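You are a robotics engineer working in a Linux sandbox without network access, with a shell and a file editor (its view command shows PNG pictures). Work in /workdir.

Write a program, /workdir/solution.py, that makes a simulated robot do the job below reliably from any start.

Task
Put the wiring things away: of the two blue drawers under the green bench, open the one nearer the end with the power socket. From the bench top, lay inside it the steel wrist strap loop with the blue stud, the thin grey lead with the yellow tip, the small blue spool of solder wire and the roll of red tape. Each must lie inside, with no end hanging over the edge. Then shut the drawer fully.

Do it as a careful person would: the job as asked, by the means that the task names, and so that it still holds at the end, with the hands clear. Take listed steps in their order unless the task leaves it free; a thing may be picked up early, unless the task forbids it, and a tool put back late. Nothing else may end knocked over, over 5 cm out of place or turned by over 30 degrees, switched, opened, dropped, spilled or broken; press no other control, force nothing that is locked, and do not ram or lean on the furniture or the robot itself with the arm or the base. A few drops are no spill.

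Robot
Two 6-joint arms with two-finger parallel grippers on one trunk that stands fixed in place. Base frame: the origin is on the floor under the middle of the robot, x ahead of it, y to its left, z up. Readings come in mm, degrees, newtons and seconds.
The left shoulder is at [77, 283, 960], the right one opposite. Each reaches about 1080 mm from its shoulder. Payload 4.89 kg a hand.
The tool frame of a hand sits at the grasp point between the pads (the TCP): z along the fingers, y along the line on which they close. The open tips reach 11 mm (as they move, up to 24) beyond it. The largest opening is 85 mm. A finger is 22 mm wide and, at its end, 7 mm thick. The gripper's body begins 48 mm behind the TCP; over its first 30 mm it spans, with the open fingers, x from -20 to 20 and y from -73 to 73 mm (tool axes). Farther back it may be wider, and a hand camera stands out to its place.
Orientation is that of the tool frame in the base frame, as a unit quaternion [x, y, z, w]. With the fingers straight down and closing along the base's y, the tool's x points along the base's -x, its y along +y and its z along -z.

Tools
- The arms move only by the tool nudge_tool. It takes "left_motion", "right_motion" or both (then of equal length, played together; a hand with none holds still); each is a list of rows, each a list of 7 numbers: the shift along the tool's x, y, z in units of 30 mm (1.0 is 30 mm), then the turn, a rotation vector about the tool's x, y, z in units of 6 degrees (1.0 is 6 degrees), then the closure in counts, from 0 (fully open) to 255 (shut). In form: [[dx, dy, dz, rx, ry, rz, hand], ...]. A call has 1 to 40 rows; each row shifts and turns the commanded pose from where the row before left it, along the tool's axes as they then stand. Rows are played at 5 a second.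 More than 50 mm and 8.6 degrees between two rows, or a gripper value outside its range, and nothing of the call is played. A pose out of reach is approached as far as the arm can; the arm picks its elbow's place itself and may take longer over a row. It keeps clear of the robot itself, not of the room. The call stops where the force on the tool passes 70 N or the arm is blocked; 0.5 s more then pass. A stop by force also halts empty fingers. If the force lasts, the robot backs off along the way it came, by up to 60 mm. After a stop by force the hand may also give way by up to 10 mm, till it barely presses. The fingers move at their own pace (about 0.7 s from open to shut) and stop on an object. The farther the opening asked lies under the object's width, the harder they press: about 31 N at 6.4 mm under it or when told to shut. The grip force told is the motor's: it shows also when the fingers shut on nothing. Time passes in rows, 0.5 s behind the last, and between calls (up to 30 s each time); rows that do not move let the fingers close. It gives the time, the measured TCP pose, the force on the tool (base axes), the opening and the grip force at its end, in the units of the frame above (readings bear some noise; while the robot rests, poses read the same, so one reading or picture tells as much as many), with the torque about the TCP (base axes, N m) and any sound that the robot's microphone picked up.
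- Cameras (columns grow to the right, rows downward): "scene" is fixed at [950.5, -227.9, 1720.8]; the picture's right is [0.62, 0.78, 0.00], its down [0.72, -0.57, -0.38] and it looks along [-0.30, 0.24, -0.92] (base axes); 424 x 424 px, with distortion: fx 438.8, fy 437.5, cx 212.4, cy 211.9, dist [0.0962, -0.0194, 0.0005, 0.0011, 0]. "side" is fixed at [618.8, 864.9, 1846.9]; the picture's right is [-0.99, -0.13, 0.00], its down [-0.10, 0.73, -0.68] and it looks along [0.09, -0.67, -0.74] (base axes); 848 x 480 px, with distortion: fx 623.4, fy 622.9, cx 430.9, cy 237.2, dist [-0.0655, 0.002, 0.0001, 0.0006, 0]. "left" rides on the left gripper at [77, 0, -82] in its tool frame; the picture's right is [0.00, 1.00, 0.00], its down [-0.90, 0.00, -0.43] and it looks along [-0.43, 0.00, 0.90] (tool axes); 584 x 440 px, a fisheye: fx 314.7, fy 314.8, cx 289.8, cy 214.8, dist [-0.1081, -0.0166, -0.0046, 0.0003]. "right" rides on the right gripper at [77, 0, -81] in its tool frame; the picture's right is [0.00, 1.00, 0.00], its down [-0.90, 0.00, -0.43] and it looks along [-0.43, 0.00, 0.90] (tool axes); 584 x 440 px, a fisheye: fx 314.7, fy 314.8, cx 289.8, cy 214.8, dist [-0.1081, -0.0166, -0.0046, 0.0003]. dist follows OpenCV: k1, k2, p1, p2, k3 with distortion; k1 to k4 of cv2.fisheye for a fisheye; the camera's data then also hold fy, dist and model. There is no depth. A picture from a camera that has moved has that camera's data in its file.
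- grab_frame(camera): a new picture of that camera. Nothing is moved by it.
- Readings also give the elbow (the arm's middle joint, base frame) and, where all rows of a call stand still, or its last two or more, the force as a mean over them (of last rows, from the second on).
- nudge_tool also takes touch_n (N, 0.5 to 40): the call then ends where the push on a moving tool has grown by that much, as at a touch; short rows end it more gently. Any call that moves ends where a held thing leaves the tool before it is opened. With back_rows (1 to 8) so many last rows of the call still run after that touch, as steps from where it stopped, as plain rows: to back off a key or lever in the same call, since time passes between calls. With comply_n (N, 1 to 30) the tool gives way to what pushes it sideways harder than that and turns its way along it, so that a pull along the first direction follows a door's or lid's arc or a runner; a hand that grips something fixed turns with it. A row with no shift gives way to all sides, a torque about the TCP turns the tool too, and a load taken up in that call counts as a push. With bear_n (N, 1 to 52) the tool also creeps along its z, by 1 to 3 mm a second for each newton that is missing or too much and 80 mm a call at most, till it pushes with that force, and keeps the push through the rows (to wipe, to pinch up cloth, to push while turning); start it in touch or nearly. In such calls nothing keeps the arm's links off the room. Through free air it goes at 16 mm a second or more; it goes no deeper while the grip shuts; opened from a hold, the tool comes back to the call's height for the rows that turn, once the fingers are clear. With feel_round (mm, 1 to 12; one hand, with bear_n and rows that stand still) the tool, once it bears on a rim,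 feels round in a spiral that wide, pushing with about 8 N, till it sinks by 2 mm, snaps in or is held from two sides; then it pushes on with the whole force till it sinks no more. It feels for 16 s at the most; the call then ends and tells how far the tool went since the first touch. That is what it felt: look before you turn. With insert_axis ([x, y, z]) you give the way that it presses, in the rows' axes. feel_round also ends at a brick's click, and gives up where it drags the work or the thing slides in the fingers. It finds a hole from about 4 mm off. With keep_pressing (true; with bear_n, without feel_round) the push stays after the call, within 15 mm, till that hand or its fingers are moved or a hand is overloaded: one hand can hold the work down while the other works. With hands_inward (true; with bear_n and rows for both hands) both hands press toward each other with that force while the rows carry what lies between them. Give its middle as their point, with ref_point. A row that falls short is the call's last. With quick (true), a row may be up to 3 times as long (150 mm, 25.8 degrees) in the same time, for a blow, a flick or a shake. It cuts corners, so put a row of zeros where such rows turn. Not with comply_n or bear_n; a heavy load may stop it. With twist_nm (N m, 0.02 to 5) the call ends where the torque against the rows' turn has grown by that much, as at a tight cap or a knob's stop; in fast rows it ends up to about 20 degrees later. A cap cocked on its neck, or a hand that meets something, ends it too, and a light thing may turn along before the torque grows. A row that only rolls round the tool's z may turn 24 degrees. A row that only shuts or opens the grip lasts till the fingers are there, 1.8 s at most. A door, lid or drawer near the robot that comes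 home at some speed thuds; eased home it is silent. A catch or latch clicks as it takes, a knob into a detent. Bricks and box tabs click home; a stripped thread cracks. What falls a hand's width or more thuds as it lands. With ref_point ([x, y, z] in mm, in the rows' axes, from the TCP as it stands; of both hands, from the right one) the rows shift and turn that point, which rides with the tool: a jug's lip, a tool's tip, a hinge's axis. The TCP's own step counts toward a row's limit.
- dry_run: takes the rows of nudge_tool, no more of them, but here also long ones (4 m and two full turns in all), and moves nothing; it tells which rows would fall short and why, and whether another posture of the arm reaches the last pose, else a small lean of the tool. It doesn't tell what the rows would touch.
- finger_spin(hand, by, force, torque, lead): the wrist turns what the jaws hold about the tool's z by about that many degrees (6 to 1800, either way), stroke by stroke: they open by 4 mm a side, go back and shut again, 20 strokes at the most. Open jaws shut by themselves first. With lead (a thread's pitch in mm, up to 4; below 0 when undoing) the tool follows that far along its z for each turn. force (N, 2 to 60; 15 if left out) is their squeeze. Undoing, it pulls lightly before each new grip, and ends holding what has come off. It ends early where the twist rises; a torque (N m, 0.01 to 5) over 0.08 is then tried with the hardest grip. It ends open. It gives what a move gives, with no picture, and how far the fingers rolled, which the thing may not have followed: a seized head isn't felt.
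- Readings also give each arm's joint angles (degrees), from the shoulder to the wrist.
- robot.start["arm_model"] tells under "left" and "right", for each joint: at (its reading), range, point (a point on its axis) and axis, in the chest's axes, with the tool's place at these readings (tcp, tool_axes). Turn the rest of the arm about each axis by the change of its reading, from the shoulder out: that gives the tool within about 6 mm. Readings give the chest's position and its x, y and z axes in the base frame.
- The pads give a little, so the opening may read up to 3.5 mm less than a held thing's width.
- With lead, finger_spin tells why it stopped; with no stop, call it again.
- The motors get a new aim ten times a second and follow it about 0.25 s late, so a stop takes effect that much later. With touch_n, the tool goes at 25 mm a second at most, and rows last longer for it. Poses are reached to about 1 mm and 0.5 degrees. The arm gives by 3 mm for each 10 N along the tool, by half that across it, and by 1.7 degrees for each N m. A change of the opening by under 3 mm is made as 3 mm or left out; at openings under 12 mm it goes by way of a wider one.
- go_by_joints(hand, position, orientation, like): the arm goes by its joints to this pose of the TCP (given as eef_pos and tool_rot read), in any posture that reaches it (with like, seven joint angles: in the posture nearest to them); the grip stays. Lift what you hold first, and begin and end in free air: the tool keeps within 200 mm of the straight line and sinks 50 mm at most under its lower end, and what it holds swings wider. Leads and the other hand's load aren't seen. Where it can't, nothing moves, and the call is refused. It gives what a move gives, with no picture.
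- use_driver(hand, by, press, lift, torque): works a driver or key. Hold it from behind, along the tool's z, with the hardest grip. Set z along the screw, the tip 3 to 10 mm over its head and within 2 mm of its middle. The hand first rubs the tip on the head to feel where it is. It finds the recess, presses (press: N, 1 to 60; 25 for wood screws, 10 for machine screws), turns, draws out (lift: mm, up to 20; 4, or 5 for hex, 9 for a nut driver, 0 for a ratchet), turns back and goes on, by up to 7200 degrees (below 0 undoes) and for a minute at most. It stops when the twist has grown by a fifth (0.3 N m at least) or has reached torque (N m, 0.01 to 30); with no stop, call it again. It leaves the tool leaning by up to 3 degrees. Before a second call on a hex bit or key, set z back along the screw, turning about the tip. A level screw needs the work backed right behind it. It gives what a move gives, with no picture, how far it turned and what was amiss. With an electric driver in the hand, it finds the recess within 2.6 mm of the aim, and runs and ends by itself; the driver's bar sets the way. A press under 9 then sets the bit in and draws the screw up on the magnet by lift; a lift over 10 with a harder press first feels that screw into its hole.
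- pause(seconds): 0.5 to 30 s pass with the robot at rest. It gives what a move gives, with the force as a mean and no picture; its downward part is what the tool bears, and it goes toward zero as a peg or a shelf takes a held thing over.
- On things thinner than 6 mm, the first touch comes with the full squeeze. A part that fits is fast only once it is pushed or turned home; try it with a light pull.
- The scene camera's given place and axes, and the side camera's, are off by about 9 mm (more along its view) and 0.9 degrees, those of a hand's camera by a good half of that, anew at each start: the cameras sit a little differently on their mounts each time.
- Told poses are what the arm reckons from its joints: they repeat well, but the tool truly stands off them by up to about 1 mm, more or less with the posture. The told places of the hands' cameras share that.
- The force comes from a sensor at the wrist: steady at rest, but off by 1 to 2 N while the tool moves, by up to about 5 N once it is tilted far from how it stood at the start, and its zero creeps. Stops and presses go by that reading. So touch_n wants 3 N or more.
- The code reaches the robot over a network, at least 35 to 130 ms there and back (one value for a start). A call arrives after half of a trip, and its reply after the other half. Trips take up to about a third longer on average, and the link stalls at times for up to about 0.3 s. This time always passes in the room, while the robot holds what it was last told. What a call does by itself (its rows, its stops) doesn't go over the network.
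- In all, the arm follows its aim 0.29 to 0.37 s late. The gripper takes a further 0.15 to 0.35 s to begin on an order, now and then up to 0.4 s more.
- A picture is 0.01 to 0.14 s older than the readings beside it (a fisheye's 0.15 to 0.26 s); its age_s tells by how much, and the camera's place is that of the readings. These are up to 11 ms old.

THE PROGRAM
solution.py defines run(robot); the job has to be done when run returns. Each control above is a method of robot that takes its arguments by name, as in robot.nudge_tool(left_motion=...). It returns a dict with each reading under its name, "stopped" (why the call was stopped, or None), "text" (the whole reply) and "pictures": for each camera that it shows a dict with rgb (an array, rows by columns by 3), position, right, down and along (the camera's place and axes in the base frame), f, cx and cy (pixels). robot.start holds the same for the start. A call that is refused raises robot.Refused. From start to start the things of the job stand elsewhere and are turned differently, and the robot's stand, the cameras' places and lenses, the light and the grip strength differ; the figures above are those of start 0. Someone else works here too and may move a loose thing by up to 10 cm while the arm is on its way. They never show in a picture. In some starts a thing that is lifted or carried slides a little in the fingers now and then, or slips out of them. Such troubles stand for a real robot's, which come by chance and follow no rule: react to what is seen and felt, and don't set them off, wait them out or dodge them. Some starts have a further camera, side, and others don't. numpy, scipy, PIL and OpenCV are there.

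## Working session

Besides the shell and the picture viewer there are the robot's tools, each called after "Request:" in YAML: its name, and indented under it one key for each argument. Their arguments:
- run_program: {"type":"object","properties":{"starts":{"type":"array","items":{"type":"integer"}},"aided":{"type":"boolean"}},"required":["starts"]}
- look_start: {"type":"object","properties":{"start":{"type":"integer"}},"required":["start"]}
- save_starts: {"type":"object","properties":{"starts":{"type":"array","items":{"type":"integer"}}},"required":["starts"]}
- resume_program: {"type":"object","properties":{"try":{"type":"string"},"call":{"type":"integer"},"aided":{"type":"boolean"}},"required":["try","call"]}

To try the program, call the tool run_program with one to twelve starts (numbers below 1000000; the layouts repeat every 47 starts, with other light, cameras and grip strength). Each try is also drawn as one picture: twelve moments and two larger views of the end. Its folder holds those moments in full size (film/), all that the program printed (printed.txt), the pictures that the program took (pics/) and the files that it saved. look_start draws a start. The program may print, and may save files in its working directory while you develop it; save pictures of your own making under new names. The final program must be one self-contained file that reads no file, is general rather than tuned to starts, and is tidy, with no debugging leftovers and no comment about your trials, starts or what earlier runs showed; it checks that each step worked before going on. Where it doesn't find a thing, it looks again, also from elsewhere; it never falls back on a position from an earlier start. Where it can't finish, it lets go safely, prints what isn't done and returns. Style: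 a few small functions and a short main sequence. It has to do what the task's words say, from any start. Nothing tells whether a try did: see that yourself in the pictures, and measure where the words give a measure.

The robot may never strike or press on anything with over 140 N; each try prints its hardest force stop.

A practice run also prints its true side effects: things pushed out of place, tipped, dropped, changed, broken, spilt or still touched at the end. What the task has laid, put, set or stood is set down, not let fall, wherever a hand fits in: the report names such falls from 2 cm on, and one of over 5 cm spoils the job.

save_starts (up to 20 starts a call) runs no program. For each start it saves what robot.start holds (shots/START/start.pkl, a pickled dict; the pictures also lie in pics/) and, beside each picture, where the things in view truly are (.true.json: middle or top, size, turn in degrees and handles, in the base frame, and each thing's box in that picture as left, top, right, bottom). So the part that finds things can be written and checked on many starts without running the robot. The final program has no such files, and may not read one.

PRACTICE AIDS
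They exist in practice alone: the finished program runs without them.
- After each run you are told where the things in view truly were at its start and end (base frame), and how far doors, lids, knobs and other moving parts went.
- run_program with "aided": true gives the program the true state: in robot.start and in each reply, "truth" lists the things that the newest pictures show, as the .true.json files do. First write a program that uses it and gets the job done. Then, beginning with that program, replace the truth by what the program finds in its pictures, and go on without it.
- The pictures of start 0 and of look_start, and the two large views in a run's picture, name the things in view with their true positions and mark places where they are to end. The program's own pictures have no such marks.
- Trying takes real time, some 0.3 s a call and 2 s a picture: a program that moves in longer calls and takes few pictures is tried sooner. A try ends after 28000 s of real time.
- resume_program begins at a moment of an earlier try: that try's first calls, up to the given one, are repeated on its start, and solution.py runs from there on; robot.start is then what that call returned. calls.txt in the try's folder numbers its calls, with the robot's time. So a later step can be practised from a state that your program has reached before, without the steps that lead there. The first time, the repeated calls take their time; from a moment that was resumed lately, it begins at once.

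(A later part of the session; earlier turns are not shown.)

Request:
run_program:
  starts: [61816,954893,533084,226127,40317,91122,455710,439485,74248,253353,96119,578814]

```text
start 61816: the program ran to its end; ended at 326 s after 171 calls; force stops 0; side effects: none; picture: runs/025_start61816/film.png
truly, at the start (base frame, mm): links drawer middle [900.0, 134.0, 633.0], slid to 0.0 (shut 0.0, open 363.0); steel wrist band middle [813.0, -29.0, 808.0], turned 72.0 degrees; crimped lead middle [763.0, -251.0, 804.0], turned -101.0 degrees; solder wire spool middle [882.0, -130.0, 818.0], turned -74.0 degrees; insulating tape middle [858.0, 224.0, 809.0], turned -115.0 degrees; battery link middle [806.0, 485.0, 809.0], turned -93.0 degrees; battery link middle [841.0, 477.0, 809.0], turned -88.0 degrees; links tray middle [858.0, 485.0, 820.0], turned -91.0 degrees; battery link middle [876.0, 477.0, 809.0], turned -89.0 degrees
truly, at the end (base frame, mm): links drawer middle [900.0, 134.0, 633.0], slid to 0.0 (shut 0.0, open 363.0); steel wrist band middle [867.0, 39.0, 613.0], turned 115.0 degrees; crimped lead middle [935.0, 203.0, 609.0], turned -106.0 degrees; solder wire spool middle [810.0, 247.0, 623.0], turned 57.0 degrees; insulating tape middle [982.0, 3.0, 617.0], turned 140.0 degrees
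truly, parts that move: links drawer slides from 0 (shut) to 363 (open) mm: 0 at the start, 0 to 336.3 on the way, 0 at the end; heat gun switch slides from 0 (shut) to 14 (open) mm: 0 at the start, 0 to 0 on the way, 0 at the end; continuity tester power switch turns from 0 (shut) to 90 (open) degrees: 0 at the start, 0 to 0 on the way, 0 at the end; continuity tester lid turns from 0 (shut) to 85 (open) degrees: -0 at the start, -0 to -0 on the way, -0 at the end; continuity tester start button slides from 0 (shut) to 4 (open) mm: -0 at the start, -0 to -0 on the way, -0 at the end
All four lie in the shut drawer.

start 954893: the program ran to its end; ended at 330 s after 168 calls; force stops 0; side effects: none; picture: runs/025_start954893/film.png
truly, at the start (base frame, mm): links drawer middle [782.0, -496.0, 633.0], slid to 0.0 (shut 0.0, open 363.0); steel wrist band middle [802.0, -724.0, 808.0], turned -177.0 degrees; crimped lead middle [372.0, -784.0, 804.0], turned -50.0 degrees; solder wire spool middle [754.0, -812.0, 818.0], turned 119.0 degrees; insulating tape middle [742.0, -475.0, 809.0], turned -152.0 degrees
truly, at the end (base frame, mm): links drawer middle [782.0, -496.0, 633.0], slid to 0.0 (shut 0.0, open 363.0); steel wrist band middle [788.0, -354.0, 613.0], turned -98.0 degrees; crimped lead middle [710.0, -501.0, 609.0], turned -132.0 degrees; solder wire spool middle [612.0, -538.0, 623.0], turned -13.0 degrees; insulating tape middle [718.0, -577.0, 614.0], turned 74.0 degrees; loose-sleeved battery link middle [516.0, -929.0, 805.0], turned -132.0 degrees
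truly, parts that move: links drawer slides from 0 (shut) to 363 (open) mm: 0 at the start, 0 to 339.8 on the way, 0 at the end; heat gun switch slides from 0 (shut) to 14 (open) mm: 0 at the start, 0 to 0 on the way, 0 at the end; continuity tester power switch turns from 0 (shut) to 90 (open) degrees: 0 at the start, 0 to 0 on the way, 0 at the end; continuity tester lid turns from 0 (shut) to 85 (open) degrees: -0 at the start, -0 to -0 on the way, -0 at the end; continuity tester start button slides from 0 (shut) to 4 (open) mm: -0 at the start, -0 to -0 on the way, -0 at the end
All four lie in the shut drawer.

start 533084: the program ran to its end; ended at 409 s after 205 calls; force stops 0; side effects: none; picture: runs/025_start533084/film.png
truly, at the start (base frame, mm): links drawer middle [864.0, 63.0, 633.0], slid to 0.0 (shut 0.0, open 363.0); steel wrist band middle [726.0, 144.0, 808.0], turned 84.0 degrees; crimped lead middle [966.0, -296.0, 804.0], turned 26.0 degrees; solder wire spool middle [1069.0, -131.0, 818.0], turned -143.0 degrees; insulating tape middle [762.0, -73.0, 809.0], turned 72.0 degrees; battery link middle [778.0, 416.0, 809.0], turned -94.0 degrees; battery link middle [813.0, 407.0, 809.0], turned -90.0 degrees; links tray middle [830.0, 414.0, 820.0], turned -92.0 degrees; battery link middle [848.0, 407.0, 809.0], turned -90.0 degrees; battery link middle [883.0, 412.0, 809.0], turned -94.0 degrees; heat gun switch middle [966.0, 166.0, 977.0], slid to 0.0 (shut 0.0, open 14.0); heat gun middle [987.0, 101.0, 885.0], turned -72.0 degrees
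truly, at the end (base frame, mm): links drawer middle [864.0, 63.0, 633.0], slid to 0.0 (shut 0.0, open 363.0); steel wrist band middle [780.0, 175.0, 613.0], turned -36.0 degrees; crimped lead middle [849.0, -49.0, 609.0], turned -47.0 degrees; solder wire spool middle [946.0, -68.0, 623.0], turned 145.0 degrees; insulating tape middle [882.0, 201.0, 614.0], turned 172.0 degrees
truly, parts that move: links drawer slides from 0 (shut) to 363 (open) mm: 0 at the start, 0 to 340.2 on the way, 0 at the end; heat gun switch slides from 0 (shut) to 14 (open) mm: 0 at the start, 0 to 0 on the way, 0 at the end; continuity tester power switch turns from 0 (shut) to 90 (open) degrees: 0 at the start, 0 to 0 on the way, 0 at the end; continuity tester lid turns from 0 (shut) to 85 (open) degrees: -0 at the start, -0 to -0 on the way, -0 at the end; continuity tester start button slides from 0 (shut) to 4 (open) mm: -0 at the start, -0 to -0 on the way, -0 at the end
A try to put away the tape failed: the right hand did not arrive: stopped in row 12 (right hand): the held thing left the tool; the commanded pose is now the measured one
A try to put away the tape failed: the left hand did not arrive: stopped in row 16 (left hand): the held thing left the tool; the commanded pose is now the measured one
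All four lie in the shut drawer.

start 226127: the program ran to its end; ended at 390 s after 198 calls; force stops 0; side effects: none; picture: runs/025_start226127/film.png
truly, at the start (base frame, mm): links drawer middle [864.0, 63.0, 633.0], slid to 0.0 (shut 0.0, open 363.0); steel wrist band middle [726.0, 144.0, 808.0], turned 84.0 degrees; crimped lead middle [966.0, -296.0, 804.0], turned 26.0 degrees; solder wire spool middle [1069.0, -131.0, 818.0], turned -143.0 degrees; insulating tape middle [762.0, -73.0, 809.0], turned 72.0 degrees
truly, at the end (base frame, mm): links drawer middle [864.0, 63.0, 633.0], slid to 0.0 (shut 0.0, open 363.0); steel wrist band middle [780.0, 172.0, 615.0], turned -56.0 degrees; crimped lead middle [809.0, -31.0, 609.0], turned -93.0 degrees; solder wire spool middle [932.0, -81.0, 625.0], turned 125.0 degrees; insulating tape middle [858.0, -37.0, 614.0], turned 131.0 degrees
truly, parts that move: links drawer slides from 0 (shut) to 363 (open) mm: 0 at the start, 0 to 339.7 on the way, 0 at the end; heat gun switch slides from 0 (shut) to 14 (open) mm: 0 at the start, 0 to 0 on the way, 0 at the end; continuity tester power switch turns from 0 (shut) to 90 (open) degrees: 0 at the start, 0 to 0 on the way, 0 at the end; continuity tester lid turns from 0 (shut) to 85 (open) degrees: -0 at the start, -0 to -0 on the way, -0 at the end; continuity tester start button slides from 0 (shut) to 4 (open) mm: -0 at the start, -0 to -0 on the way, -0 at the end
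A try to put away the solder spool failed: the right hand did not arrive: stopped in row 1 (right hand): the held thing left the tool; the commanded pose is now the measured one
All four lie in the shut drawer.

start 40317: the program ran to its end; ended at 358 s after 193 calls; force stops 0; side effects: none; picture: runs/025_start40317/film.png
truly, at the start (base frame, mm): links drawer middle [795.0, -442.0, 633.0], slid to 0.0 (shut 0.0, open 363.0); steel wrist band middle [672.0, -715.0, 808.0], turned -97.0 degrees; crimped lead middle [721.0, -556.0, 804.0], turned 178.0 degrees; solder wire spool middle [945.0, -673.0, 818.0], turned -130.0 degrees; insulating tape middle [646.0, -390.0, 809.0], turned 45.0 degrees
truly, at the end (base frame, mm): links drawer middle [795.0, -442.0, 633.0], slid to 0.0 (shut 0.0, open 363.0); steel wrist band middle [795.0, -304.0, 613.0], turned -88.0 degrees; crimped lead middle [746.0, -466.0, 609.0], turned 36.0 degrees; solder wire spool middle [727.0, -532.0, 623.0], turned -170.0 degrees; insulating tape middle [894.0, -354.0, 617.0], turned -30.0 degrees; loose-sleeved battery link middle [542.0, -882.0, 805.0], turned -130.0 degrees; hardener cup middle [376.0, -1017.0, 847.0], turned -100.0 degrees
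truly, parts that move: links drawer slides from 0 (shut) to 363 (open) mm: 0 at the start, 0 to 340.1 on the way, 0 at the end; heat gun switch slides from 0 (shut) to 14 (open) mm: 0 at the start, 0 to 0 on the way, 0 at the end; continuity tester power switch turns from 0 (shut) to 90 (open) degrees: 0 at the start, 0 to 0 on the way, 0 at the end; continuity tester lid turns from 0 (shut) to 85 (open) degrees: -0 at the start, -0 to -0 on the way, -0 at the end; continuity tester start button slides from 0 (shut) to 4 (open) mm: -0 at the start, -0 to -0 on the way, -0 at the end
A try to put away the wrist strap failed: the fingers do not hold it
All four lie in the shut drawer.

start 91122: the program ran to its end; ended at 333 s after 174 calls; force stops 0; side effects: none; picture: runs/025_start91122/film.png
truly, at the start (base frame, mm): links drawer middle [892.0, 48.0, 633.0], slid to 0.0 (shut 0.0, open 363.0); steel wrist band middle [1064.0, -236.0, 808.0], turned -27.0 degrees; crimped lead middle [781.0, -371.0, 804.0], turned 164.0 degrees; solder wire spool middle [938.0, -287.0, 818.0], turned 152.0 degrees; insulating tape middle [812.0, -69.0, 809.0], turned -1.0 degrees; battery link middle [832.0, 407.0, 809.0], turned -99.0 degrees
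truly, at the end (base frame, mm): links drawer middle [892.0, 48.0, 633.0], slid to -0.0 (shut 0.0, open 363.0); steel wrist band middle [805.0, 185.0, 613.0], turned 97.0 degrees; crimped lead middle [832.0, -34.0, 609.0], turned 84.0 degrees; solder wire spool middle [950.0, 134.0, 623.0], turned -175.0 degrees; insulating tape middle [886.0, -55.0, 614.0], turned -132.0 degrees; mixing stick middle [676.0, -783.0, 803.0], turned -92.0 degrees
truly, parts that move: links drawer slides from 0 (shut) to 363 (open) mm: 0 at the start, 0 to 337 on the way, -0 at the end; heat gun switch slides from 0 (shut) to 14 (open) mm: 0 at the start, 0 to 0 on the way, 0 at the end; continuity tester power switch turns from 0 (shut) to 90 (open) degrees: 0 at the start, 0 to 0 on the way, 0 at the end; continuity tester lid turns from 0 (shut) to 85 (open) degrees: -0 at the start, -0 to -0 on the way, -0 at the end; continuity tester start button slides from 0 (shut) to 4 (open) mm: -0 at the start, -0 to -0 on the way, -0 at the end
All four lie in the shut drawer.

start 455710: the program ran to its end; ended at 335 s after 171 calls; force stops 0; side effects: none; picture: runs/025_start455710/film.png
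truly, at the start (base frame, mm): links drawer middle [853.0, 47.0, 633.0], slid to 0.0 (shut 0.0, open 363.0); steel wrist band middle [799.0, -319.0, 808.0], turned 33.0 degrees; crimped lead middle [764.0, -467.0, 804.0], turned 115.0 degrees; solder wire spool middle [873.0, -187.0, 818.0], turned -92.0 degrees; insulating tape middle [770.0, 193.0, 809.0], turned -94.0 degrees; loose-sleeved battery link middle [885.0, -460.0, 805.0], turned -97.0 degrees; loose-sleeved battery link middle [955.0, -468.0, 805.0], turned -97.0 degrees; hardener cup middle [821.0, -664.0, 847.0], turned -67.0 degrees; heat gun switch middle [962.0, 143.0, 977.0], slid to 0.0 (shut 0.0, open 14.0)
truly, at the end (base frame, mm): links drawer middle [853.0, 47.0, 633.0], slid to -0.0 (shut 0.0, open 363.0); steel wrist band middle [776.0, 160.0, 613.0], turned -49.0 degrees; crimped lead middle [871.0, -81.0, 609.0], turned 128.0 degrees; solder wire spool middle [918.0, 132.0, 623.0], turned -14.0 degrees; insulating tape middle [814.0, -95.0, 614.0], turned -90.0 degrees; mixing stick middle [636.0, -783.0, 803.0], turned -92.0 degrees
truly, parts that move: links drawer slides from 0 (shut) to 363 (open) mm: 0 at the start, 0 to 337.9 on the way, -0 at the end; heat gun switch slides from 0 (shut) to 14 (open) mm: 0 at the start, 0 to 0 on the way, 0 at the end; continuity tester power switch turns from 0 (shut) to 90 (open) degrees: 0 at the start, 0 to 0 on the way, 0 at the end; continuity tester lid turns from 0 (shut) to 85 (open) degrees: -0 at the start, -0 to -0 on the way, -0 at the end; continuity tester start button slides from 0 (shut) to 4 (open) mm: -0 at the start, -0 to -0 on the way, -0 at the end
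All four lie in the shut drawer.

start 439485: the program ran to its end; ended at 349 s after 177 calls; force stops 0; side effects: none; picture: runs/025_start439485/film.png
truly, at the start (base frame, mm): links drawer middle [778.0, 96.0, 633.0], slid to 0.0 (shut 0.0, open 363.0); steel wrist band middle [975.0, -156.0, 808.0], turned -57.0 degrees; crimped lead middle [622.0, -48.0, 804.0], turned 85.0 degrees; solder wire spool middle [856.0, -37.0, 818.0], turned -176.0 degrees; insulating tape middle [728.0, 217.0, 809.0], turned -116.0 degrees; battery link middle [652.0, 437.0, 809.0], turned -88.0 degrees; battery link middle [687.0, 432.0, 809.0], turned -83.0 degrees; links tray middle [704.0, 441.0, 820.0], turned -86.0 degrees; battery link middle [722.0, 436.0, 809.0], turned -84.0 degrees; battery link middle [756.0, 445.0, 809.0], turned -87.0 degrees; heat gun switch middle [867.0, 210.0, 977.0], slid to 0.0 (shut 0.0, open 14.0); loose-sleeved battery link middle [905.0, -396.0, 805.0], turned -86.0 degrees; heat gun middle [895.0, 148.0, 885.0], turned -66.0 degrees; loose-sleeved battery link middle [975.0, -391.0, 805.0], turned -86.0 degrees
truly, at the end (base frame, mm): links drawer middle [778.0, 96.0, 633.0], slid to 0.0 (shut 0.0, open 363.0); steel wrist band middle [681.0, 203.0, 613.0], turned 123.0 degrees; crimped lead middle [772.0, 17.0, 609.0], turned -41.0 degrees; solder wire spool middle [788.0, 234.0, 623.0], turned -157.0 degrees; insulating tape middle [709.0, -54.0, 614.0], turned -112.0 degrees
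truly, parts that move: links drawer slides from 0 (shut) to 363 (open) mm: 0 at the start, 0 to 340.4 on the way, 0 at the end; heat gun switch slides from 0 (shut) to 14 (open) mm: 0 at the start, 0 to 0 on the way, 0 at the end; continuity tester power switch turns from 0 (shut) to 90 (open) degrees: 0 at the start, 0 to 0 on the way, 0 at the end; continuity tester lid turns from 0 (shut) to 85 (open) degrees: -0 at the start, -0 to -0 on the way, -0 at the end; continuity tester start button slides from 0 (shut) to 4 (open) mm: -0 at the start, -0 to -0 on the way, -0 at the end
All four lie in the shut drawer.

start 74248: the program ran to its end; ended at 398 s after 193 calls; force stops 0; side effects: none; picture: runs/025_start74248/film.png
truly, at the start (base frame, mm): links drawer middle [778.0, 96.0, 633.0], slid to 0.0 (shut 0.0, open 363.0); steel wrist band middle [975.0, -156.0, 808.0], turned -57.0 degrees; crimped lead middle [622.0, -48.0, 804.0], turned 85.0 degrees; solder wire spool middle [856.0, -37.0, 818.0], turned -176.0 degrees; insulating tape middle [728.0, 217.0, 809.0], turned -116.0 degrees; battery link middle [652.0, 437.0, 809.0], turned -88.0 degrees; battery link middle [687.0, 432.0, 809.0], turned -83.0 degrees; links tray middle [704.0, 441.0, 820.0], turned -86.0 degrees; battery link middle [722.0, 436.0, 809.0], turned -84.0 degrees; heat gun switch middle [867.0, 210.0, 977.0], slid to 0.0 (shut 0.0, open 14.0); battery link middle [756.0, 445.0, 809.0], turned -87.0 degrees; heat gun middle [895.0, 148.0, 885.0], turned -66.0 degrees
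truly, at the end (base frame, mm): links drawer middle [778.0, 96.0, 633.0], slid to 0.0 (shut 0.0, open 363.0); steel wrist band middle [778.0, 235.0, 613.0], turned 30.0 degrees; crimped lead middle [734.0, 11.0, 609.0], turned -116.0 degrees; solder wire spool middle [778.0, 0.0, 623.0], turned -142.0 degrees; insulating tape middle [878.0, 123.0, 622.0], turned -35.0 degrees
truly, parts that move: links drawer slides from 0 (shut) to 363 (open) mm: 0 at the start, 0 to 338.3 on the way, 0 at the end; heat gun switch slides from 0 (shut) to 14 (open) mm: 0 at the start, 0 to 0 on the way, 0 at the end; continuity tester power switch turns from 0 (shut) to 90 (open) degrees: 0 at the start, 0 to 0 on the way, 0 at the end; continuity tester lid turns from 0 (shut) to 85 (open) degrees: -0 at the start, -0 to -0 on the way, -0 at the end; continuity tester start button slides from 0 (shut) to 4 (open) mm: -0 at the start, -0 to -0 on the way, -0 at the end
A try to put away the tape failed: the left hand did not arrive: stopped in row 12 (left hand): the held thing left the tool; the commanded pose is now the measured one
All four lie in the shut drawer.

start 253353: the program ran to its end; ended at 342 s after 181 calls; force stops 0; side effects: none; picture: runs/025_start253353/film.png
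truly, at the start (base frame, mm): links drawer middle [840.0, 128.0, 633.0], slid to 0.0 (shut 0.0, open 363.0); steel wrist band middle [764.0, -98.0, 808.0], turned -130.0 degrees; crimped lead middle [738.0, -258.0, 804.0], turned 125.0 degrees; solder wire spool middle [997.0, 15.0, 818.0], turned 94.0 degrees; insulating tape middle [835.0, 54.0, 809.0], turned 60.0 degrees; battery link middle [736.0, 477.0, 809.0], turned -92.0 degrees; battery link middle [772.0, 470.0, 809.0], turned -87.0 degrees; links tray middle [788.0, 478.0, 820.0], turned -90.0 degrees; loose-sleeved battery link middle [933.0, -372.0, 805.0], turned -90.0 degrees; battery link middle [807.0, 471.0, 809.0], turned -88.0 degrees; heat gun switch middle [936.0, 236.0, 977.0], slid to 0.0 (shut 0.0, open 14.0); battery link middle [841.0, 477.0, 809.0], turned -91.0 degrees
truly, at the end (base frame, mm): links drawer middle [840.0, 128.0, 633.0], slid to -0.0 (shut 0.0, open 363.0); steel wrist band middle [743.0, 240.0, 613.0], turned 124.0 degrees; crimped lead middle [833.0, 45.0, 609.0], turned -44.0 degrees; solder wire spool middle [929.0, -2.0, 623.0], turned 4.0 degrees; insulating tape middle [895.0, 228.0, 614.0], turned 45.0 degrees
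truly, parts that move: links drawer slides from 0 (shut) to 363 (open) mm: 0 at the start, 0 to 335.4 on the way, -0 at the end; heat gun switch slides from 0 (shut) to 14 (open) mm: 0 at the start, 0 to 0 on the way, 0 at the end; continuity tester power switch turns from 0 (shut) to 90 (open) degrees: 0 at the start, 0 to 0 on the way, 0 at the end; continuity tester lid turns from 0 (shut) to 85 (open) degrees: -0 at the start, -0 to -0 on the way, -0 at the end; continuity tester start button slides from 0 (shut) to 4 (open) mm: -0 at the start, -0 to -0 on the way, -0 at the end
All four lie in the shut drawer.

start 96119: the program ran to its end; ended at 375 s after 194 calls; force stops 0; side effects: none; picture: runs/025_start96119/film.png
truly, at the start (base frame, mm): links drawer middle [845.0, 209.0, 633.0], slid to 0.0 (shut 0.0, open 363.0); steel wrist band middle [799.0, 96.0, 808.0], turned 17.0 degrees; crimped lead middle [782.0, -18.0, 804.0], turned -131.0 degrees; solder wire spool middle [1047.0, 77.0, 818.0], turned -164.0 degrees; insulating tape middle [838.0, 368.0, 809.0], turned -160.0 degrees; battery link middle [732.0, 555.0, 809.0], turned -90.0 degrees; battery link middle [767.0, 549.0, 809.0], turned -85.0 degrees; links tray middle [784.0, 557.0, 820.0], turned -88.0 degrees; battery link middle [802.0, 551.0, 809.0], turned -86.0 degrees; heat gun switch middle [938.0, 320.0, 977.0], slid to 0.0 (shut 0.0, open 14.0); battery link middle [837.0, 559.0, 809.0], turned -89.0 degrees; heat gun middle [964.0, 256.0, 885.0], turned -68.0 degrees
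truly, at the end (base frame, mm): links drawer middle [845.0, 209.0, 633.0], slid to -0.0 (shut 0.0, open 363.0); steel wrist band middle [863.0, 346.0, 613.0], turned -49.0 degrees; crimped lead middle [797.0, 125.0, 609.0], turned 62.0 degrees; solder wire spool middle [741.0, 346.0, 623.0], turned -42.0 degrees; insulating tape middle [938.0, 79.0, 614.0], turned -113.0 degrees
truly, parts that move: links drawer slides from 0 (shut) to 363 (open) mm: 0 at the start, 0 to 339.4 on the way, -0 at the end; heat gun switch slides from 0 (shut) to 14 (open) mm: 0 at the start, 0 to 0 on the way, 0 at the end; continuity tester power switch turns from 0 (shut) to 90 (open) degrees: 0 at the start, 0 to 0 on the way, 0 at the end; continuity tester lid turns from 0 (shut) to 85 (open) degrees: -0 at the start, -0 to -0 on the way, -0 at the end; continuity tester start button slides from 0 (shut) to 4 (open) mm: -0 at the start, -0 to -0 on the way, -0 at the end
A try to put away the lead failed: the right hand did not arrive: stopped in row 10 (right hand): the held thing left the tool; the commanded pose is now the measured one
All four lie in the shut drawer.

start 578814: the program ran to its end; ended at 319 s after 170 calls; force stops 0; side effects: none; picture: runs/025_start578814/film.png
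truly, at the start (base frame, mm): links drawer middle [864.0, 116.0, 633.0], slid to 0.0 (shut 0.0, open 363.0); steel wrist band middle [814.0, 74.0, 808.0], turned -53.0 degrees; crimped lead middle [678.0, -336.0, 804.0], turned 84.0 degrees; solder wire spool middle [856.0, -294.0, 818.0], turned -123.0 degrees; insulating tape middle [740.0, -75.0, 809.0], turned -167.0 degrees
truly, at the end (base frame, mm): links drawer middle [864.0, 116.0, 633.0], slid to -0.0 (shut 0.0, open 363.0); steel wrist band middle [923.0, 202.0, 613.0], turned -102.0 degrees; crimped lead middle [809.0, 31.0, 609.0], turned 57.0 degrees; solder wire spool middle [858.0, 22.0, 623.0], turned -172.0 degrees; insulating tape middle [778.0, 228.0, 614.0], turned -33.0 degrees
truly, parts that move: links drawer slides from 0 (shut) to 363 (open) mm: 0 at the start, 0 to 337.3 on the way, -0 at the end; heat gun switch slides from 0 (shut) to 14 (open) mm: 0 at the start, 0 to 0 on the way, 0 at the end; continuity tester power switch turns from 0 (shut) to 90 (open) degrees: 0 at the start, 0 to 0 on the way, 0 at the end; continuity tester lid turns from 0 (shut) to 85 (open) degrees: -0 at the start, -0 to -0 on the way, -0 at the end; continuity tester start button slides from 0 (shut) to 4 (open) mm: -0 at the start, -0 to -0 on the way, -0 at the end
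All four lie in the shut drawer.
```

View /workdir/runs/025_start533084/film.png

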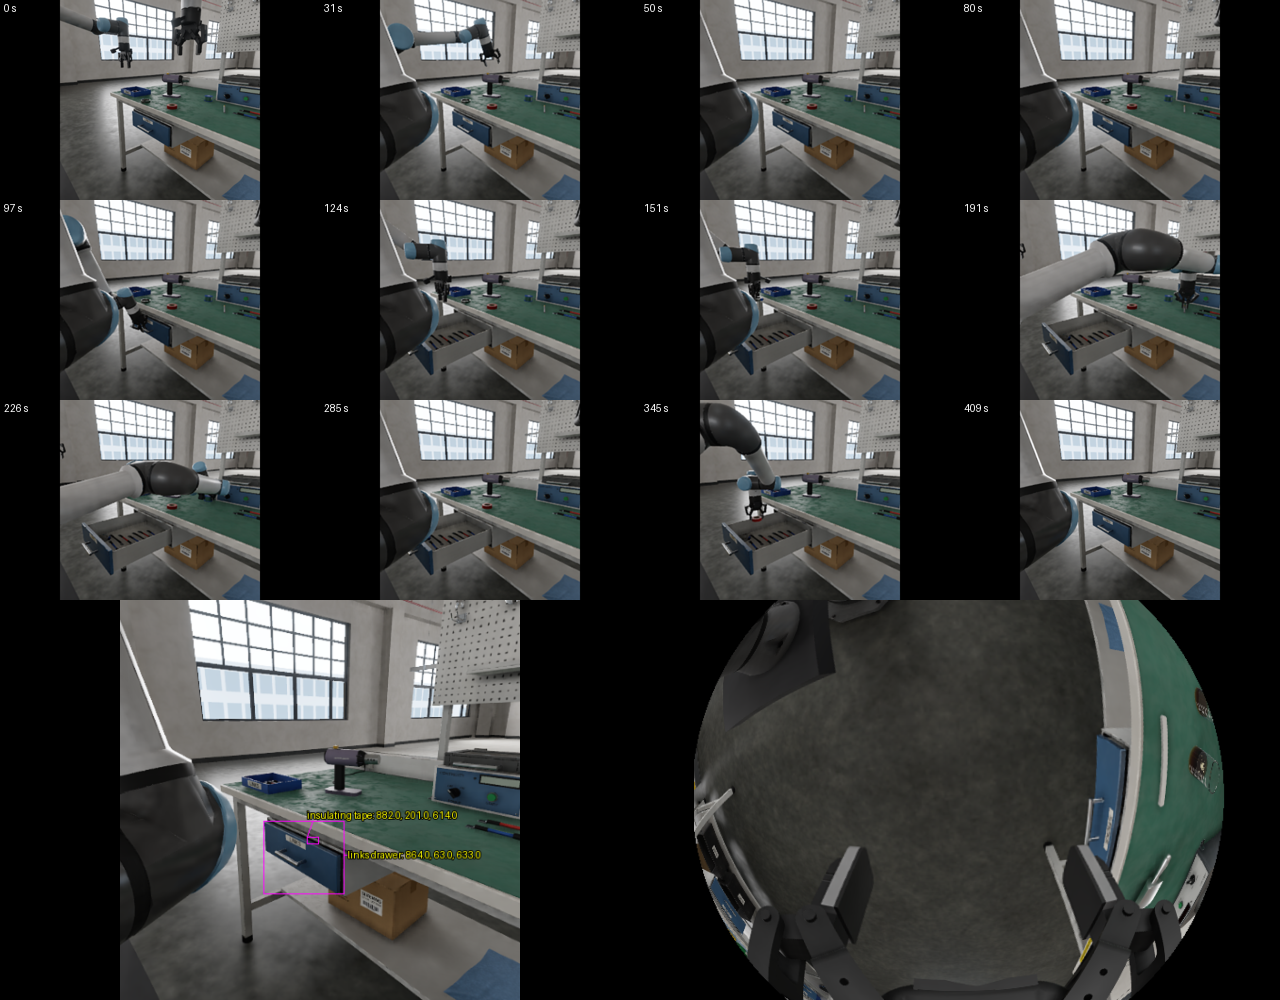

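View /workdir/runs/025_start74248/film.png

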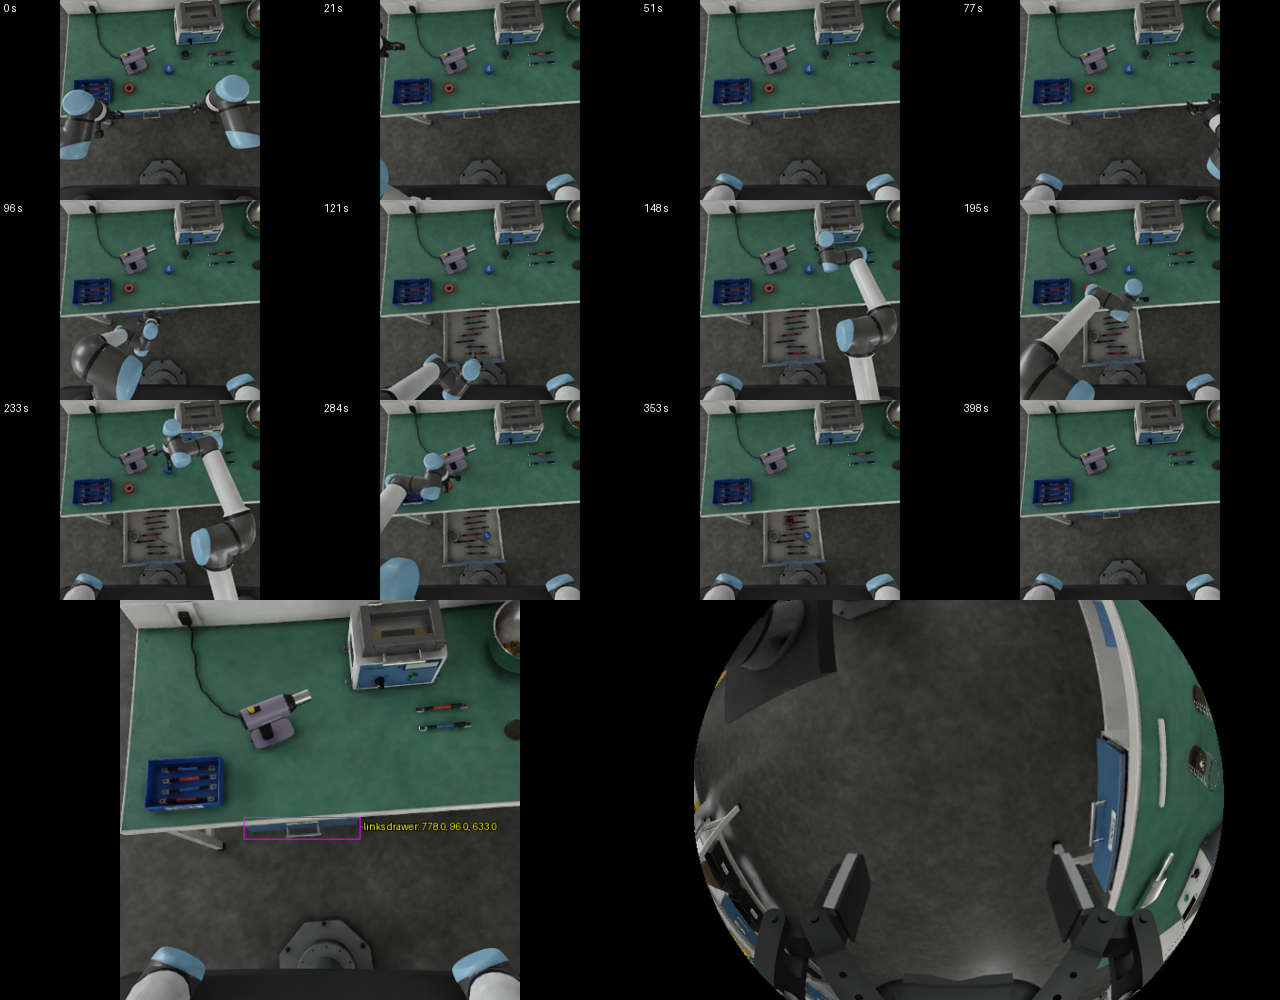

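```bash
cd /workdir && sed -n 500,969p solution.py
```

```text
def path_through(hand, stops, step):
    """Positions and rotations, a row apart, along straight lines from stop to stop."""
    path = [stops[0]]
    for a, b in zip(stops, stops[1:]):
        for count in range(int(np.linalg.norm(b[0] - a[0]) / step) + 2, 1000):
            pos = np.linspace(a[0], b[0], count)
            rot = rolled(hand, pos, unit(np.linspace(a[1][:, 2], b[1][:, 2], count)),
                         np.linspace(roll_of(hand, *a), roll_of(hand, *b), count))
            if np.linalg.norm(turns(rot), axis=-1).max() < 8.3:
                break
        path += list(zip(pos, rot))[1:]
    return [np.array(part) for part in zip(*path)]


def turns(rot):
    return Rotation.from_matrix(np.swapaxes(rot[:-1], 1, 2) @ rot[1:]).as_rotvec(degrees=True)


def route(scene, hand, start, goal, via=(), **holding):
    """The stops of the lowest free way from start to goal over the via places, or None."""
    places = [start, *[(place, goal[1]) for place in via], goal]
    for height in (start[0][2], *np.arange(start[0][2] + 50, TOP + TALLEST + 150, 50)):
        stops = [start, *[within_reach(hand, np.maximum(pos, [-np.inf, -np.inf, height]), rot)
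                          for pos, rot in places], goal]
        for way in ([stops] if via else [[start, goal], stops]):
            pos, rot = path_through(hand, way, 15)
            room = scene.room(hand, pos, rot, **holding)
            ends = [room[end] - 2 + np.linalg.norm(pos - pos[end], axis=-1) / 10 for end in (0, -1)]
            if room[-1] > 0 and (room > np.minimum(np.minimum(*ends), 12)).all():
                return way
    return None


def grasp_choices(hand, thing, step):
    """Poses, yaws, openings, uses and costs of the grasps of a thing that the hand can reach."""
    angles = grid(np.arange(0, 360, step), np.arange(0, 61, step / 2), (0, 180))
    turn, tilt, roll = angles.reshape(-1, 3).T
    kind, yaw, skew = thing.kind, thing.yaw + turn, abs((turn + 90) % 180 - 90)
    rot, corner = pointing(yaw, tilt, roll), 11 * np.sin(np.radians(tilt))[:, None]
    tips = thing.foot + corner * heading(yaw) + (corner + kind.gap) * UP
    opening, outward, cost = np.full(len(yaw), OPEN), heading(yaw), tilt / 25
    rake = (thing.name == "lead") & (skew > 40) & (tilt > 10)  # leaning jaws would ride over it
    if thing.name == "lead":
        opening[~rake] = 28 + skew[~rake] / 2
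        outward[~rake] = heading(thing.yaw + 180 * np.round(turn[~rake] / 180))
        cost += np.where(skew > 70, np.inf, skew / 15 + skew * tilt / 1000 + 2 * rake)
    if thing.name == "wrist strap":
        tips += 5 * rot[..., 1] * ((skew > 40) * (rot[..., 1] @ heading(thing.yaw)))[:, None]
        cost += np.where(skew > 40, 2.5, skew / 100)
    if thing.on_edge:
        cost += np.where(skew > 30, np.inf, skew / 10)
    pos = tips - tip_reach(np.where(rake, OPEN, kind.width))[:, None] * rot[..., 2]
    beyond = 1.05 * (span(hand, pos, rot) - MAX_SPAN + 1)
    short = np.clip(beyond, 0, np.where(opening < OPEN, 60, 30))
    pos -= short[:, None] * outward
    use = np.select([rake, short > 6], ["rake", "drag"], "lift")
    able = (in_reach(hand, pos, rot) & in_reach(hand, *backed(pos, rot))
            & (tilt + roll > 0) & (cost < np.inf))
    return [part[able] for part in (pos, rot, yaw, opening, use, cost + short / 3)]


def grasps(scene, thing, poses, step):
    """Ways to take the thing that are in reach and free, the best first."""
    found = []
    for hand, (here, facing) in poses.items():
        pos, rot, yaw, opening, use, cost = grasp_choices(hand, thing, step)
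        way = [backed(pos, rot, back)[0] for back in np.linspace(0, HOVER, 4)]
        drawn = pos - PULL * heading(yaw) * (use != "lift")[:, None]
        room = np.min([scene.room(hand, place, rot, opening, but=thing.name, ground=TOP)
                       for place in (*way, drawn)], 0)
        cost += ramp(span(hand, pos, rot), MAX_SPAN - 30, MAX_SPAN) / 2
        cost += .3 * (np.linalg.norm(way[-1] - here, axis=-1) > 40)
        cost += .3 * np.minimum(np.linalg.norm(rot - facing, axis=(1, 2)), 1)
        found += [(cost[i] + 20 / (room[i] + 3),
                   Grasp(hand, approach(pos[i], rot[i]), yaw[i], opening[i], use[i]))
                  for i in np.flatnonzero(room > 0)]
    return [grasp for _, grasp in sorted(found, key=lambda pair: pair[0])]


def gripped(thing, grasp):
    """The thing as it lies once the jaws have shut: they turn the lead straight."""
    return thing._replace(yaw=grasp.yaw) if thing.name == "lead" or thing.on_edge else thing


def in_hand(thing, grasp):
    pos, rot = grasp.poses[1]
    return (gripped(thing, grasp).outline() - pos) @ rot


def crowding(scene, footprints):
    """Least for a footprint that lies on bare floor and leaves the widest patches to the rest."""
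    bare = scene.bare_floor(footprints)
    return ramp(bare, 7, 0).max(-1) + ramp(bare, 7, 0).mean(-1) + bare.mean(-1) / 50


def set_downs(scene, thing, grasp):
    """Poses that lay the held thing level in the drawer, those on bare floor first."""
    hand, (pos, rot), load = grasp.hand, grasp.poses[1], in_hand(thing, grasp)
    thing, width = gripped(thing, grasp), thing.kind.width
    feet = np.repeat(scene.drawer_floor(7).reshape(-1, 3), 24, 0)
    spins = scene.frame.yaw - grasp.yaw + 15 * (np.arange(len(feet)) % 24)
    pos, rot = feet + turned(spins) @ (pos - thing.foot), turned(spins) @ rot
    able = np.flatnonzero(in_reach(hand, pos, rot) & in_reach(hand, *backed(pos, rot)))
    underside = np.vstack([load[::2], hand_balls(width)[0][:12]])
    cost = [crowding(scene, placed(underside, pos[part], rot[part])) for part in parts(able)]
    for part in parts(able[np.argsort(np.concatenate(cost))]):
        for back in np.linspace(0, HOVER, 3):
            part = part[scene.room(hand, *backed(pos[part], rot[part], back), width + LET_GO,
                                   but=thing.name, load=load, ground=FLOOR) > 10]
        for i in part[:1]:
            laid = thing._replace(foot=feet[i], yaw=thing.yaw + spins[i], score=.9)
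            yield hand, approach(pos[i], rot[i]), laid


# ---------------------------------------------------------------- moving

class Body:
    """The robot with its newest readings."""

    def __init__(self, robot):
        self.robot, self.now = robot, robot.start
        self.closure = dict.fromkeys(SIDE, 0.)
        self.cameras = {hand: calibrate(robot.start["pictures"][hand], *self.pose(hand))
                        for hand in SIDE}

    def pose(self, hand):
        return (np.array(self.now[f"{hand}_eef_pos"]),
                Rotation.from_quat(self.now[f"{hand}_tool_rot"]).as_matrix())

    def width(self, hand):
        return self.now[f"{hand}_width"]

    def holds(self, hand):
        return self.closure[hand] == 255 and self.width(hand) > 2

    def ask(self, control, **arguments):
        try:
            return getattr(self.robot, control)(**arguments)
        except self.robot.Refused as refusal:
            raise Trouble(f"{control} was refused: {refusal}") from refusal

    def settle(self):
        self.now = self.ask("pause", seconds=.5)

    def look(self, hand):
        self.grip(hand, OPEN)
        self.settle()
        return View(self.ask("grab_frame", camera=hand)["pictures"][hand], *self.cameras[hand])

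    def play(self, hand, rows, **options):
        """Play the rows; tell why they were stopped, if they were."""
        for first in range(0, len(rows), 40):
            motion = {f"{hand}_motion": rows[first:first + 40]}
            self.now = self.ask("nudge_tool", **motion, **options)
            if self.now["stopped"]:
                break
        return self.now["stopped"]

    def can_travel(self, hand, stops):
        pos, rot = path_through(hand, [self.pose(hand), *stops], 40)
        some = np.unique(np.linspace(0, len(pos) - 1, 41).round().astype(int))
        rows = rows_along(pos[some], rot[some], self.closure[hand])
        return "fall short" not in self.ask("dry_run", **{f"{hand}_motion": rows})["text"]

    def move(self, hand, stops, step, **options):
        path = path_through(hand, [self.pose(hand), *stops], step)
        return self.play(hand, rows_along(*path, self.closure[hand]), **options)

    def travel(self, hand, stops):
        stopped = self.move(hand, stops + stops[-1:], 25 if self.holds(hand) else 42)
        if stopped or np.linalg.norm(self.pose(hand)[0] - stops[-1][0]) > 25:
            raise Trouble(f"the {hand} hand did not arrive: {stopped or 'out of reach'}")

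    def shift(self, hand, way, step, **options):
        pos, rot = self.pose(hand)
        return self.move(hand, [(pos + way, rot)], step, **options)

    def withdraw(self, hand):
        self.move(hand, [backed(*self.pose(hand))], 15)

    def grip(self, hand, opening):
        closure = 3. * round(OPEN - min(opening, OPEN))
        if closure != self.closure[hand]:
            self.closure[hand] = closure
            self.play(hand, [[0, 0, 0, 0, 0, 0, closure]])


def rows_along(pos, rot, closure):
    shifts = np.einsum("ni,nij->nj", np.diff(pos, axis=0), rot[:-1])
    return np.c_[shifts / 30, turns(rot) / 6, np.full(len(shifts), closure)].tolist()


def park(body, scene, hand):
    place, here = np.array([350., 680. * SIDE[hand], 1090.]), body.pose(hand)
    if np.linalg.norm(place - here[0]) > 30:
        goal = place, rolled(hand, place, -UP, np.clip(roll_of(hand, *here), -90, 90))
        body.travel(hand, route(scene, hand, here, goal, opening=body.width(hand)) or [goal])


def go(body, scene, options, via=(), **holding):
    """Find the first option (hand, poses, ...) that can be done in full; go to its first pose."""
    for option in islice(options, 40):
        hand, poses = option[:2]
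        stops = all(in_reach(hand, *pose) for pose in poses) and route(
            scene, hand, body.pose(hand), poses[0], via, opening=body.width(hand), **holding)
        if stops:
            park(body, scene, "left" if hand == "right" else "right")
            if body.can_travel(hand, stops + poses[1:]):
                body.travel(hand, stops)
                return option
    raise Trouble("no free way within reach")


def look_from(body, scene, place, lean, roll):
    """A view from as near that place as a camera gets, leaning by so much into the bench."""
    options = []
    for hand, spin in product(SIDE, (0, 180)):
        rot = pointing(scene.frame.yaw, lean + (25 if spin else -25), spin)
        pos = place - rot @ CAMERA
        cost = (np.linalg.norm(body.pose(hand)[0] - place) + 1500 * (spin != roll)
                + 20 * max(span(hand, pos, rot), MAX_SPAN - 100))
        options.append((hand, [within_reach(hand, pos, rot)], cost))
    return body.look(go(body, scene, sorted(options, key=lambda option: option[2]))[0])


# ---------------------------------------------------------------- looking

def look_over_bench(body, scene, shift=0):
    """Views across the mat from its edge, and down on its middle, from left to right."""
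    middle = scene.frame.local(np.zeros(3))[1] + shift
    for index, along in enumerate((390, 130, -130, -390)):
        for depth, lean in ((-30, 20), (350, 0))[::(-1) ** index]:
            place = scene.frame.base([depth, middle + along, EYE])
            with suppress(Trouble):
                yield look_from(body, scene, place, lean, 180)


def look_down_on(body, scene, foot):
    return scene.see_mat(look_from(body, scene, vectors(*foot[:2], EYE), 0, 180))


def look_inside(body, scene, name=None, along=0):
    place = scene.frame.base([INSIDE - scene.pulled + 80, along, 960])
    return scene.see_drawer(look_from(body, scene, place, 25, 0), name)


def find_bench(body):
    """The bench's edge and the views that show it: as the hands stand, or from looking about."""
    views, about = [body.look(hand) for hand in SIDE], list(product(SIDE, (-40, 0, 40)))
    while not (edge := find_edge(views)):
        if not about:
            raise Trouble("the bench is not in sight")
        hand, yaw = about.pop()
        place = vectors(*body.pose(hand)[0][:2], EYE)
        body.travel(hand, [within_reach(hand, place, pointing(yaw, 10))])
        views.append(body.look(hand))
    return edge, views


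def survey(body):
    """Find the bench, what lies on it, and the drawer."""
    edge, views = find_bench(body)
    scene = Scene(edge)
    for view in views:
        scene.see_mat(view)
    for view in look_over_bench(body, scene):
        scene.see_mat(view)
        views.append(view)
    edge = find_edge(views) or edge
    for along in (180, 400, -50):
        frame = find_drawer(look_from(body, scene, edge.base([-225, along, 1080]), 25, 0), edge)
        if frame:
            scene.frame = frame
            return scene
    raise Trouble("the drawer is not in sight")


def locate(body, scene, name):
    views = (view for shift in (0, 130) for view in look_over_bench(body, scene, shift))
    while name not in scene.things:
        view = next(views, None)
        if not view:
            raise Trouble("it is not in sight")
        scene.see_mat(view)
    return scene.things[name]


# ---------------------------------------------------------------- the drawer

def drawer_holds(scene, hold, goals):
    for goal, hand, roll in product(goals, SIDE, (90, -90)):
        rot = pointing(scene.frame.yaw, hold.tilt, roll * SIDE[hand])
        start, end = (backed(scene.frame.base([hold.depth - pulled, 0, hold.height]), rot, 8)
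                      for pulled in (scene.pulled, goal))
        yield hand, [*approach(*start), end, backed(*end)], goal


def slide_drawer(body, scene, hold, *goals):
    """Slide the drawer to the first of these travels that an arm can reach; 0 presses it home."""
    hand, poses, goal = go(body, scene, drawer_holds(scene, hold, goals))
    inward = heading(scene.frame.yaw)
    shut = poses[1][0] + scene.pulled * inward

    def push(way, step, **options):
        stopped = body.shift(hand, way * inward, step, **options)
        scene.pulled = (shut - body.pose(hand)[0]) @ inward
        return stopped

    body.grip(hand, hold.opening)
    body.travel(hand, [backed(*poses[1], 40)])
    if not body.move(hand, poses[1:2], 5, touch_n=10):
        body.grip(hand, 0)
    there = False
    if abs(body.width(hand) - hold.width) < 4:
        stopped = push(scene.pulled - max(goal, 8), 15, comply_n=8)
        if goal and not stopped:
            push(np.clip(goal - scene.pulled, -15, 15), 5)  # takes the strain off the fingers
        there = (abs(scene.pulled - goal) < 25 if goal else
                 any(push(36, 1, touch_n=force) and scene.pulled < 7 for force in (15, 40)))
    body.grip(hand, hold.opening)
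    body.withdraw(hand)
    if not there:
        raise Trouble(f"it stands {scene.pulled:.0f} mm out, not {goal} mm")


def open_drawer(body, scene):
    if scene.pulled < 120:
        slide_drawer(body, scene, BY_HANDLE, 150, 135)
    slide_drawer(body, scene, BY_FRONT, 345, 315, 285, 255)
    look_inside(body, scene)


def shut_drawer(body, scene):
    if scene.pulled > 150:
        slide_drawer(body, scene, BY_FRONT, 125)
    slide_drawer(body, scene, BY_HANDLE, 0)


# ---------------------------------------------------------------- the things

def go_in(body, grasp):
    """Bring the fingers round the thing; tell whether they got there without meeting anything."""
    hand, (pos, rot) = grasp.hand, grasp.poses[1]
    body.grip(hand, grasp.opening)
    body.travel(hand, [backed(pos, rot, 65)])
    stopped = body.move(hand, [(pos, rot)] * 2, 5, touch_n=6)
    return not stopped or body.pose(hand)[0][2] < pos[2] + 3


def draw_nearer(body, grasp):
    """Slide a thing that cannot be lifted where it lies: between the tips, or behind one."""
    if go_in(body, grasp) and grasp.use == "drag":
        body.grip(grasp.hand, 0)
    body.shift(grasp.hand, -PULL * heading(grasp.yaw), 5, touch_n=10)
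    body.grip(grasp.hand, grasp.opening)
    body.withdraw(grasp.hand)


def hover_over(body, scene, thing):
    poses = {hand: body.pose(hand) for hand in SIDE}
    options = grasps(scene, thing, poses, 10) or grasps(scene, thing, poses, 2.5)
    try:
        return go(body, scene, (grasp for grasp in options[:40]
                                if grasp.use != "lift" or any(set_downs(scene, thing, grasp))))
    except Trouble:
        del scene.things[thing.name]
        look_down_on(body, scene, thing.foot)
        raise


def line_up(body, scene, name):
    """Bring a hand over the thing, till a look from there or from above shows it as expected."""
    for _ in range(6):
        thing = locate(body, scene, name)
        grasp = hover_over(body, scene, thing)
        in_view = name in scene.see_mat(body.look(grasp.hand))
        if not in_view and name not in look_down_on(body, scene, thing.foot):
            del scene.things[name]
        elif scene.things[name].lies_like(thing):
            if not in_view:
                go(body, scene, [grasp])
            seen, (pos, rot) = scene.things.pop(name), grasp.poses[1]
            grasp = grasp._replace(poses=approach(pos + seen.foot - thing.foot, rot))
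            if grasp.use == "lift":
                return seen, grasp
            draw_nearer(body, grasp)
            scene.see_mat(body.look(grasp.hand))
    raise Trouble("it does not lie where a hand can lift it")


def pick_up(body, thing, grasp):
    hand, (pos, rot) = grasp.hand, grasp.poses[1]
    if go_in(body, grasp):
        body.grip(hand, 0)
    if not -7 < body.width(hand) - thing.kind.width < 12:
        body.grip(hand, grasp.opening)
    stopped = body.move(hand, [backed(pos, rot, 45 / -rot[2, 2])], 12)
    if stopped or not body.holds(hand):
        raise Trouble("the fingers do not hold it")


def set_down(body, grasp):
    """Lower the held thing till it touches, let go of it there and withdraw."""
    hand, lowest = grasp.hand, grasp.poses[1][0][2] - TOP + FLOOR
    for force in (4, 8):
        height = body.pose(hand)[0][2] - lowest
        if height > 14:
            body.shift(hand, -(height + 5) * UP, 3, touch_n=force)
    body.grip(hand, body.width(hand) + LET_GO)
    body.withdraw(hand)


def carry(body, scene, thing, grasp):
    """Take the thing to the drawer by way of the bench's edge above it, or else put it back."""
    hand, load = grasp.hand, in_hand(thing, grasp)
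    brink = scene.frame.base([EDGE + 55, np.clip(scene.frame.local(thing.foot)[1], -90, 90), 0])
    try:
        pick_up(body, thing, grasp)
        _, poses, laid = go(body, scene, set_downs(scene, thing, grasp), [brink], load=load)
        body.travel(hand, [above(*poses[1])])
        set_down(body, grasp)
        scene.things[thing.name] = laid
    except Trouble:
        body.settle()
        if body.holds(hand):
            with suppress(Trouble):
                go(body, scene, [(hand, [above(*grasp.poses[1])])], load=load)
        if body.holds(hand):
            set_down(body, grasp)
        if thing.name in look_down_on(body, scene, body.pose(hand)[0]):
            raise


def put_away(body, scene, name):
    if not scene.stowed(name):
        carry(body, scene, *line_up(body, scene, name))
        if not any(look_inside(body, scene, name, along) for along in (0, 100, -100)):
            scene.things.pop(name, None)
            raise Trouble("it is not to be seen in the drawer")


# ---------------------------------------------------------------- the job

def tried(purpose, step, *arguments):
    """Do a step, up to five times; give its result, or True, if it works."""
    for _ in range(5):
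        try:
            return step(*arguments) or True
        except Trouble as trouble:
            print(f"A try to {purpose} failed: {trouble}")
    return None


def run(robot):
    body = Body(robot)
    scene = tried("find the drawer", survey, body)
    if not scene:
        print("Not done: the drawer was not found, and nothing is put away.")
        return
    if tried("open the drawer", open_drawer, body, scene):
        for name in 2 * list(KINDS):
            tried(f"put away the {name}", put_away, body, scene, name)
    undone = [f"the {name} is not in the drawer" for name in KINDS if not scene.stowed(name)]
    if not tried("shut the drawer", shut_drawer, body, scene):
        undone.append("the drawer is not shut")
    for hand in SIDE:
        tried(f"take the {hand} hand clear", park, body, scene, hand)
    print(f"Not done: {'; '.join(undone)}." if undone else "All four lie in the shut drawer.")
```

```bash
cd /workdir/runs && ls 025_start74248; head -c 600 025_start74248/calls.txt; echo; for d in 025_*; do echo "== $d: left-tool $(grep -c 'left the tool' $d/calls.txt) thud $(grep -ci 'thud' $d/calls.txt)"; grep -i -E 'left the tool|thud' $d/calls.txt | cut -c1-220; done; ls 025_start74248/film
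```

```text
calls.txt
film
film.png
pics
printed.txt
solution.py
1 1.9 s pause
2 2.0 s grab_frame
3 3.1 s pause
4 3.2 s grab_frame
5 9.4 s nudge_tool
6 9.5 s dry_run
7 15.5 s nudge_tool
8 16.6 s pause
9 16.7 s grab_frame
10 17.8 s dry_run
11 20.8 s nudge_tool
12 21.9 s pause
13 22.0 s grab_frame
14 22.8 s dry_run
15 31.5 s nudge_tool
16 33.5 s nudge_tool
17 34.6 s pause
18 34.7 s grab_frame
19 35.3 s dry_run
20 38.3 s nudge_tool
21 39.4 s pause
22 39.5 s grab_frame
23 40.0 s dry_run
24 42.6 s nudge_tool
25 43.7 s pause
26 43.8 s grab_frame
27 50.8 s nudge_tool
28 50.9 s dry_run
29 59.2 s nudge_tool
30 60.3 s pause
31 60.4 s grab_frame
32 61.1 s dry_run
33 6
== 025_start226127: left-tool 0 thud 0
== 025_start253353: left-tool 0 thud 0
== 025_start40317: left-tool 0 thud 0
== 025_start439485: left-tool 0 thud 0
== 025_start455710: left-tool 0 thud 0
== 025_start533084: left-tool 0 thud 0
== 025_start578814: left-tool 0 thud 0
== 025_start61816: left-tool 0 thud 0
== 025_start74248: left-tool 0 thud 0
== 025_start91122: left-tool 0 thud 0
== 025_start954893: left-tool 0 thud 0
== 025_start96119: left-tool 0 thud 0
00_0s.png
01_21s.png
02_51s.png
03_77s.png
04_96s.png
05_121s.png
06_148s.png
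07_195s.png
08_233s.png
09_284s.png
10_353s.png
11_398s.png
```

```bash
cd /workdir/runs && sed -n 135,175p 025_start74248/calls.txt | cut -c1-200
```

```text
135 274.2 s nudge_tool
136 275.3 s pause
137 275.4 s grab_frame
138 277.1 s nudge_tool
139 280.7 s nudge_tool
140 282.8 s nudge_tool
141 284.3 s nudge_tool
142 284.8 s dry_run
143 287.8 s nudge_tool
144 288.9 s pause
145 289.1 s dry_run
146 297.8 s nudge_tool
147 298.8 s nudge_tool
148 300.6 s nudge_tool
149 301.7 s pause
150 301.9 s grab_frame
151 308.6 s nudge_tool
152 308.7 s dry_run
153 314.3 s nudge_tool
154 315.4 s pause
155 315.5 s grab_frame
156 317.4 s nudge_tool
157 321.2 s nudge_tool
158 323.3 s nudge_tool
159 324.8 s nudge_tool
160 325.3 s dry_run
161 334.0 s nudge_tool
162 335.1 s pause
163 335.2 s dry_run
164 337.8 s nudge_tool
165 339.6 s nudge_tool
166 340.6 s pause
167 340.7 s grab_frame
168 341.3 s dry_run
169 347.1 s nudge_tool
170 348.2 s pause
171 348.3 s grab_frame
172 353.5 s nudge_tool
173 353.6 s dry_run
174 358.1 s nudge_tool
175 359.7 s nudge_tool
```

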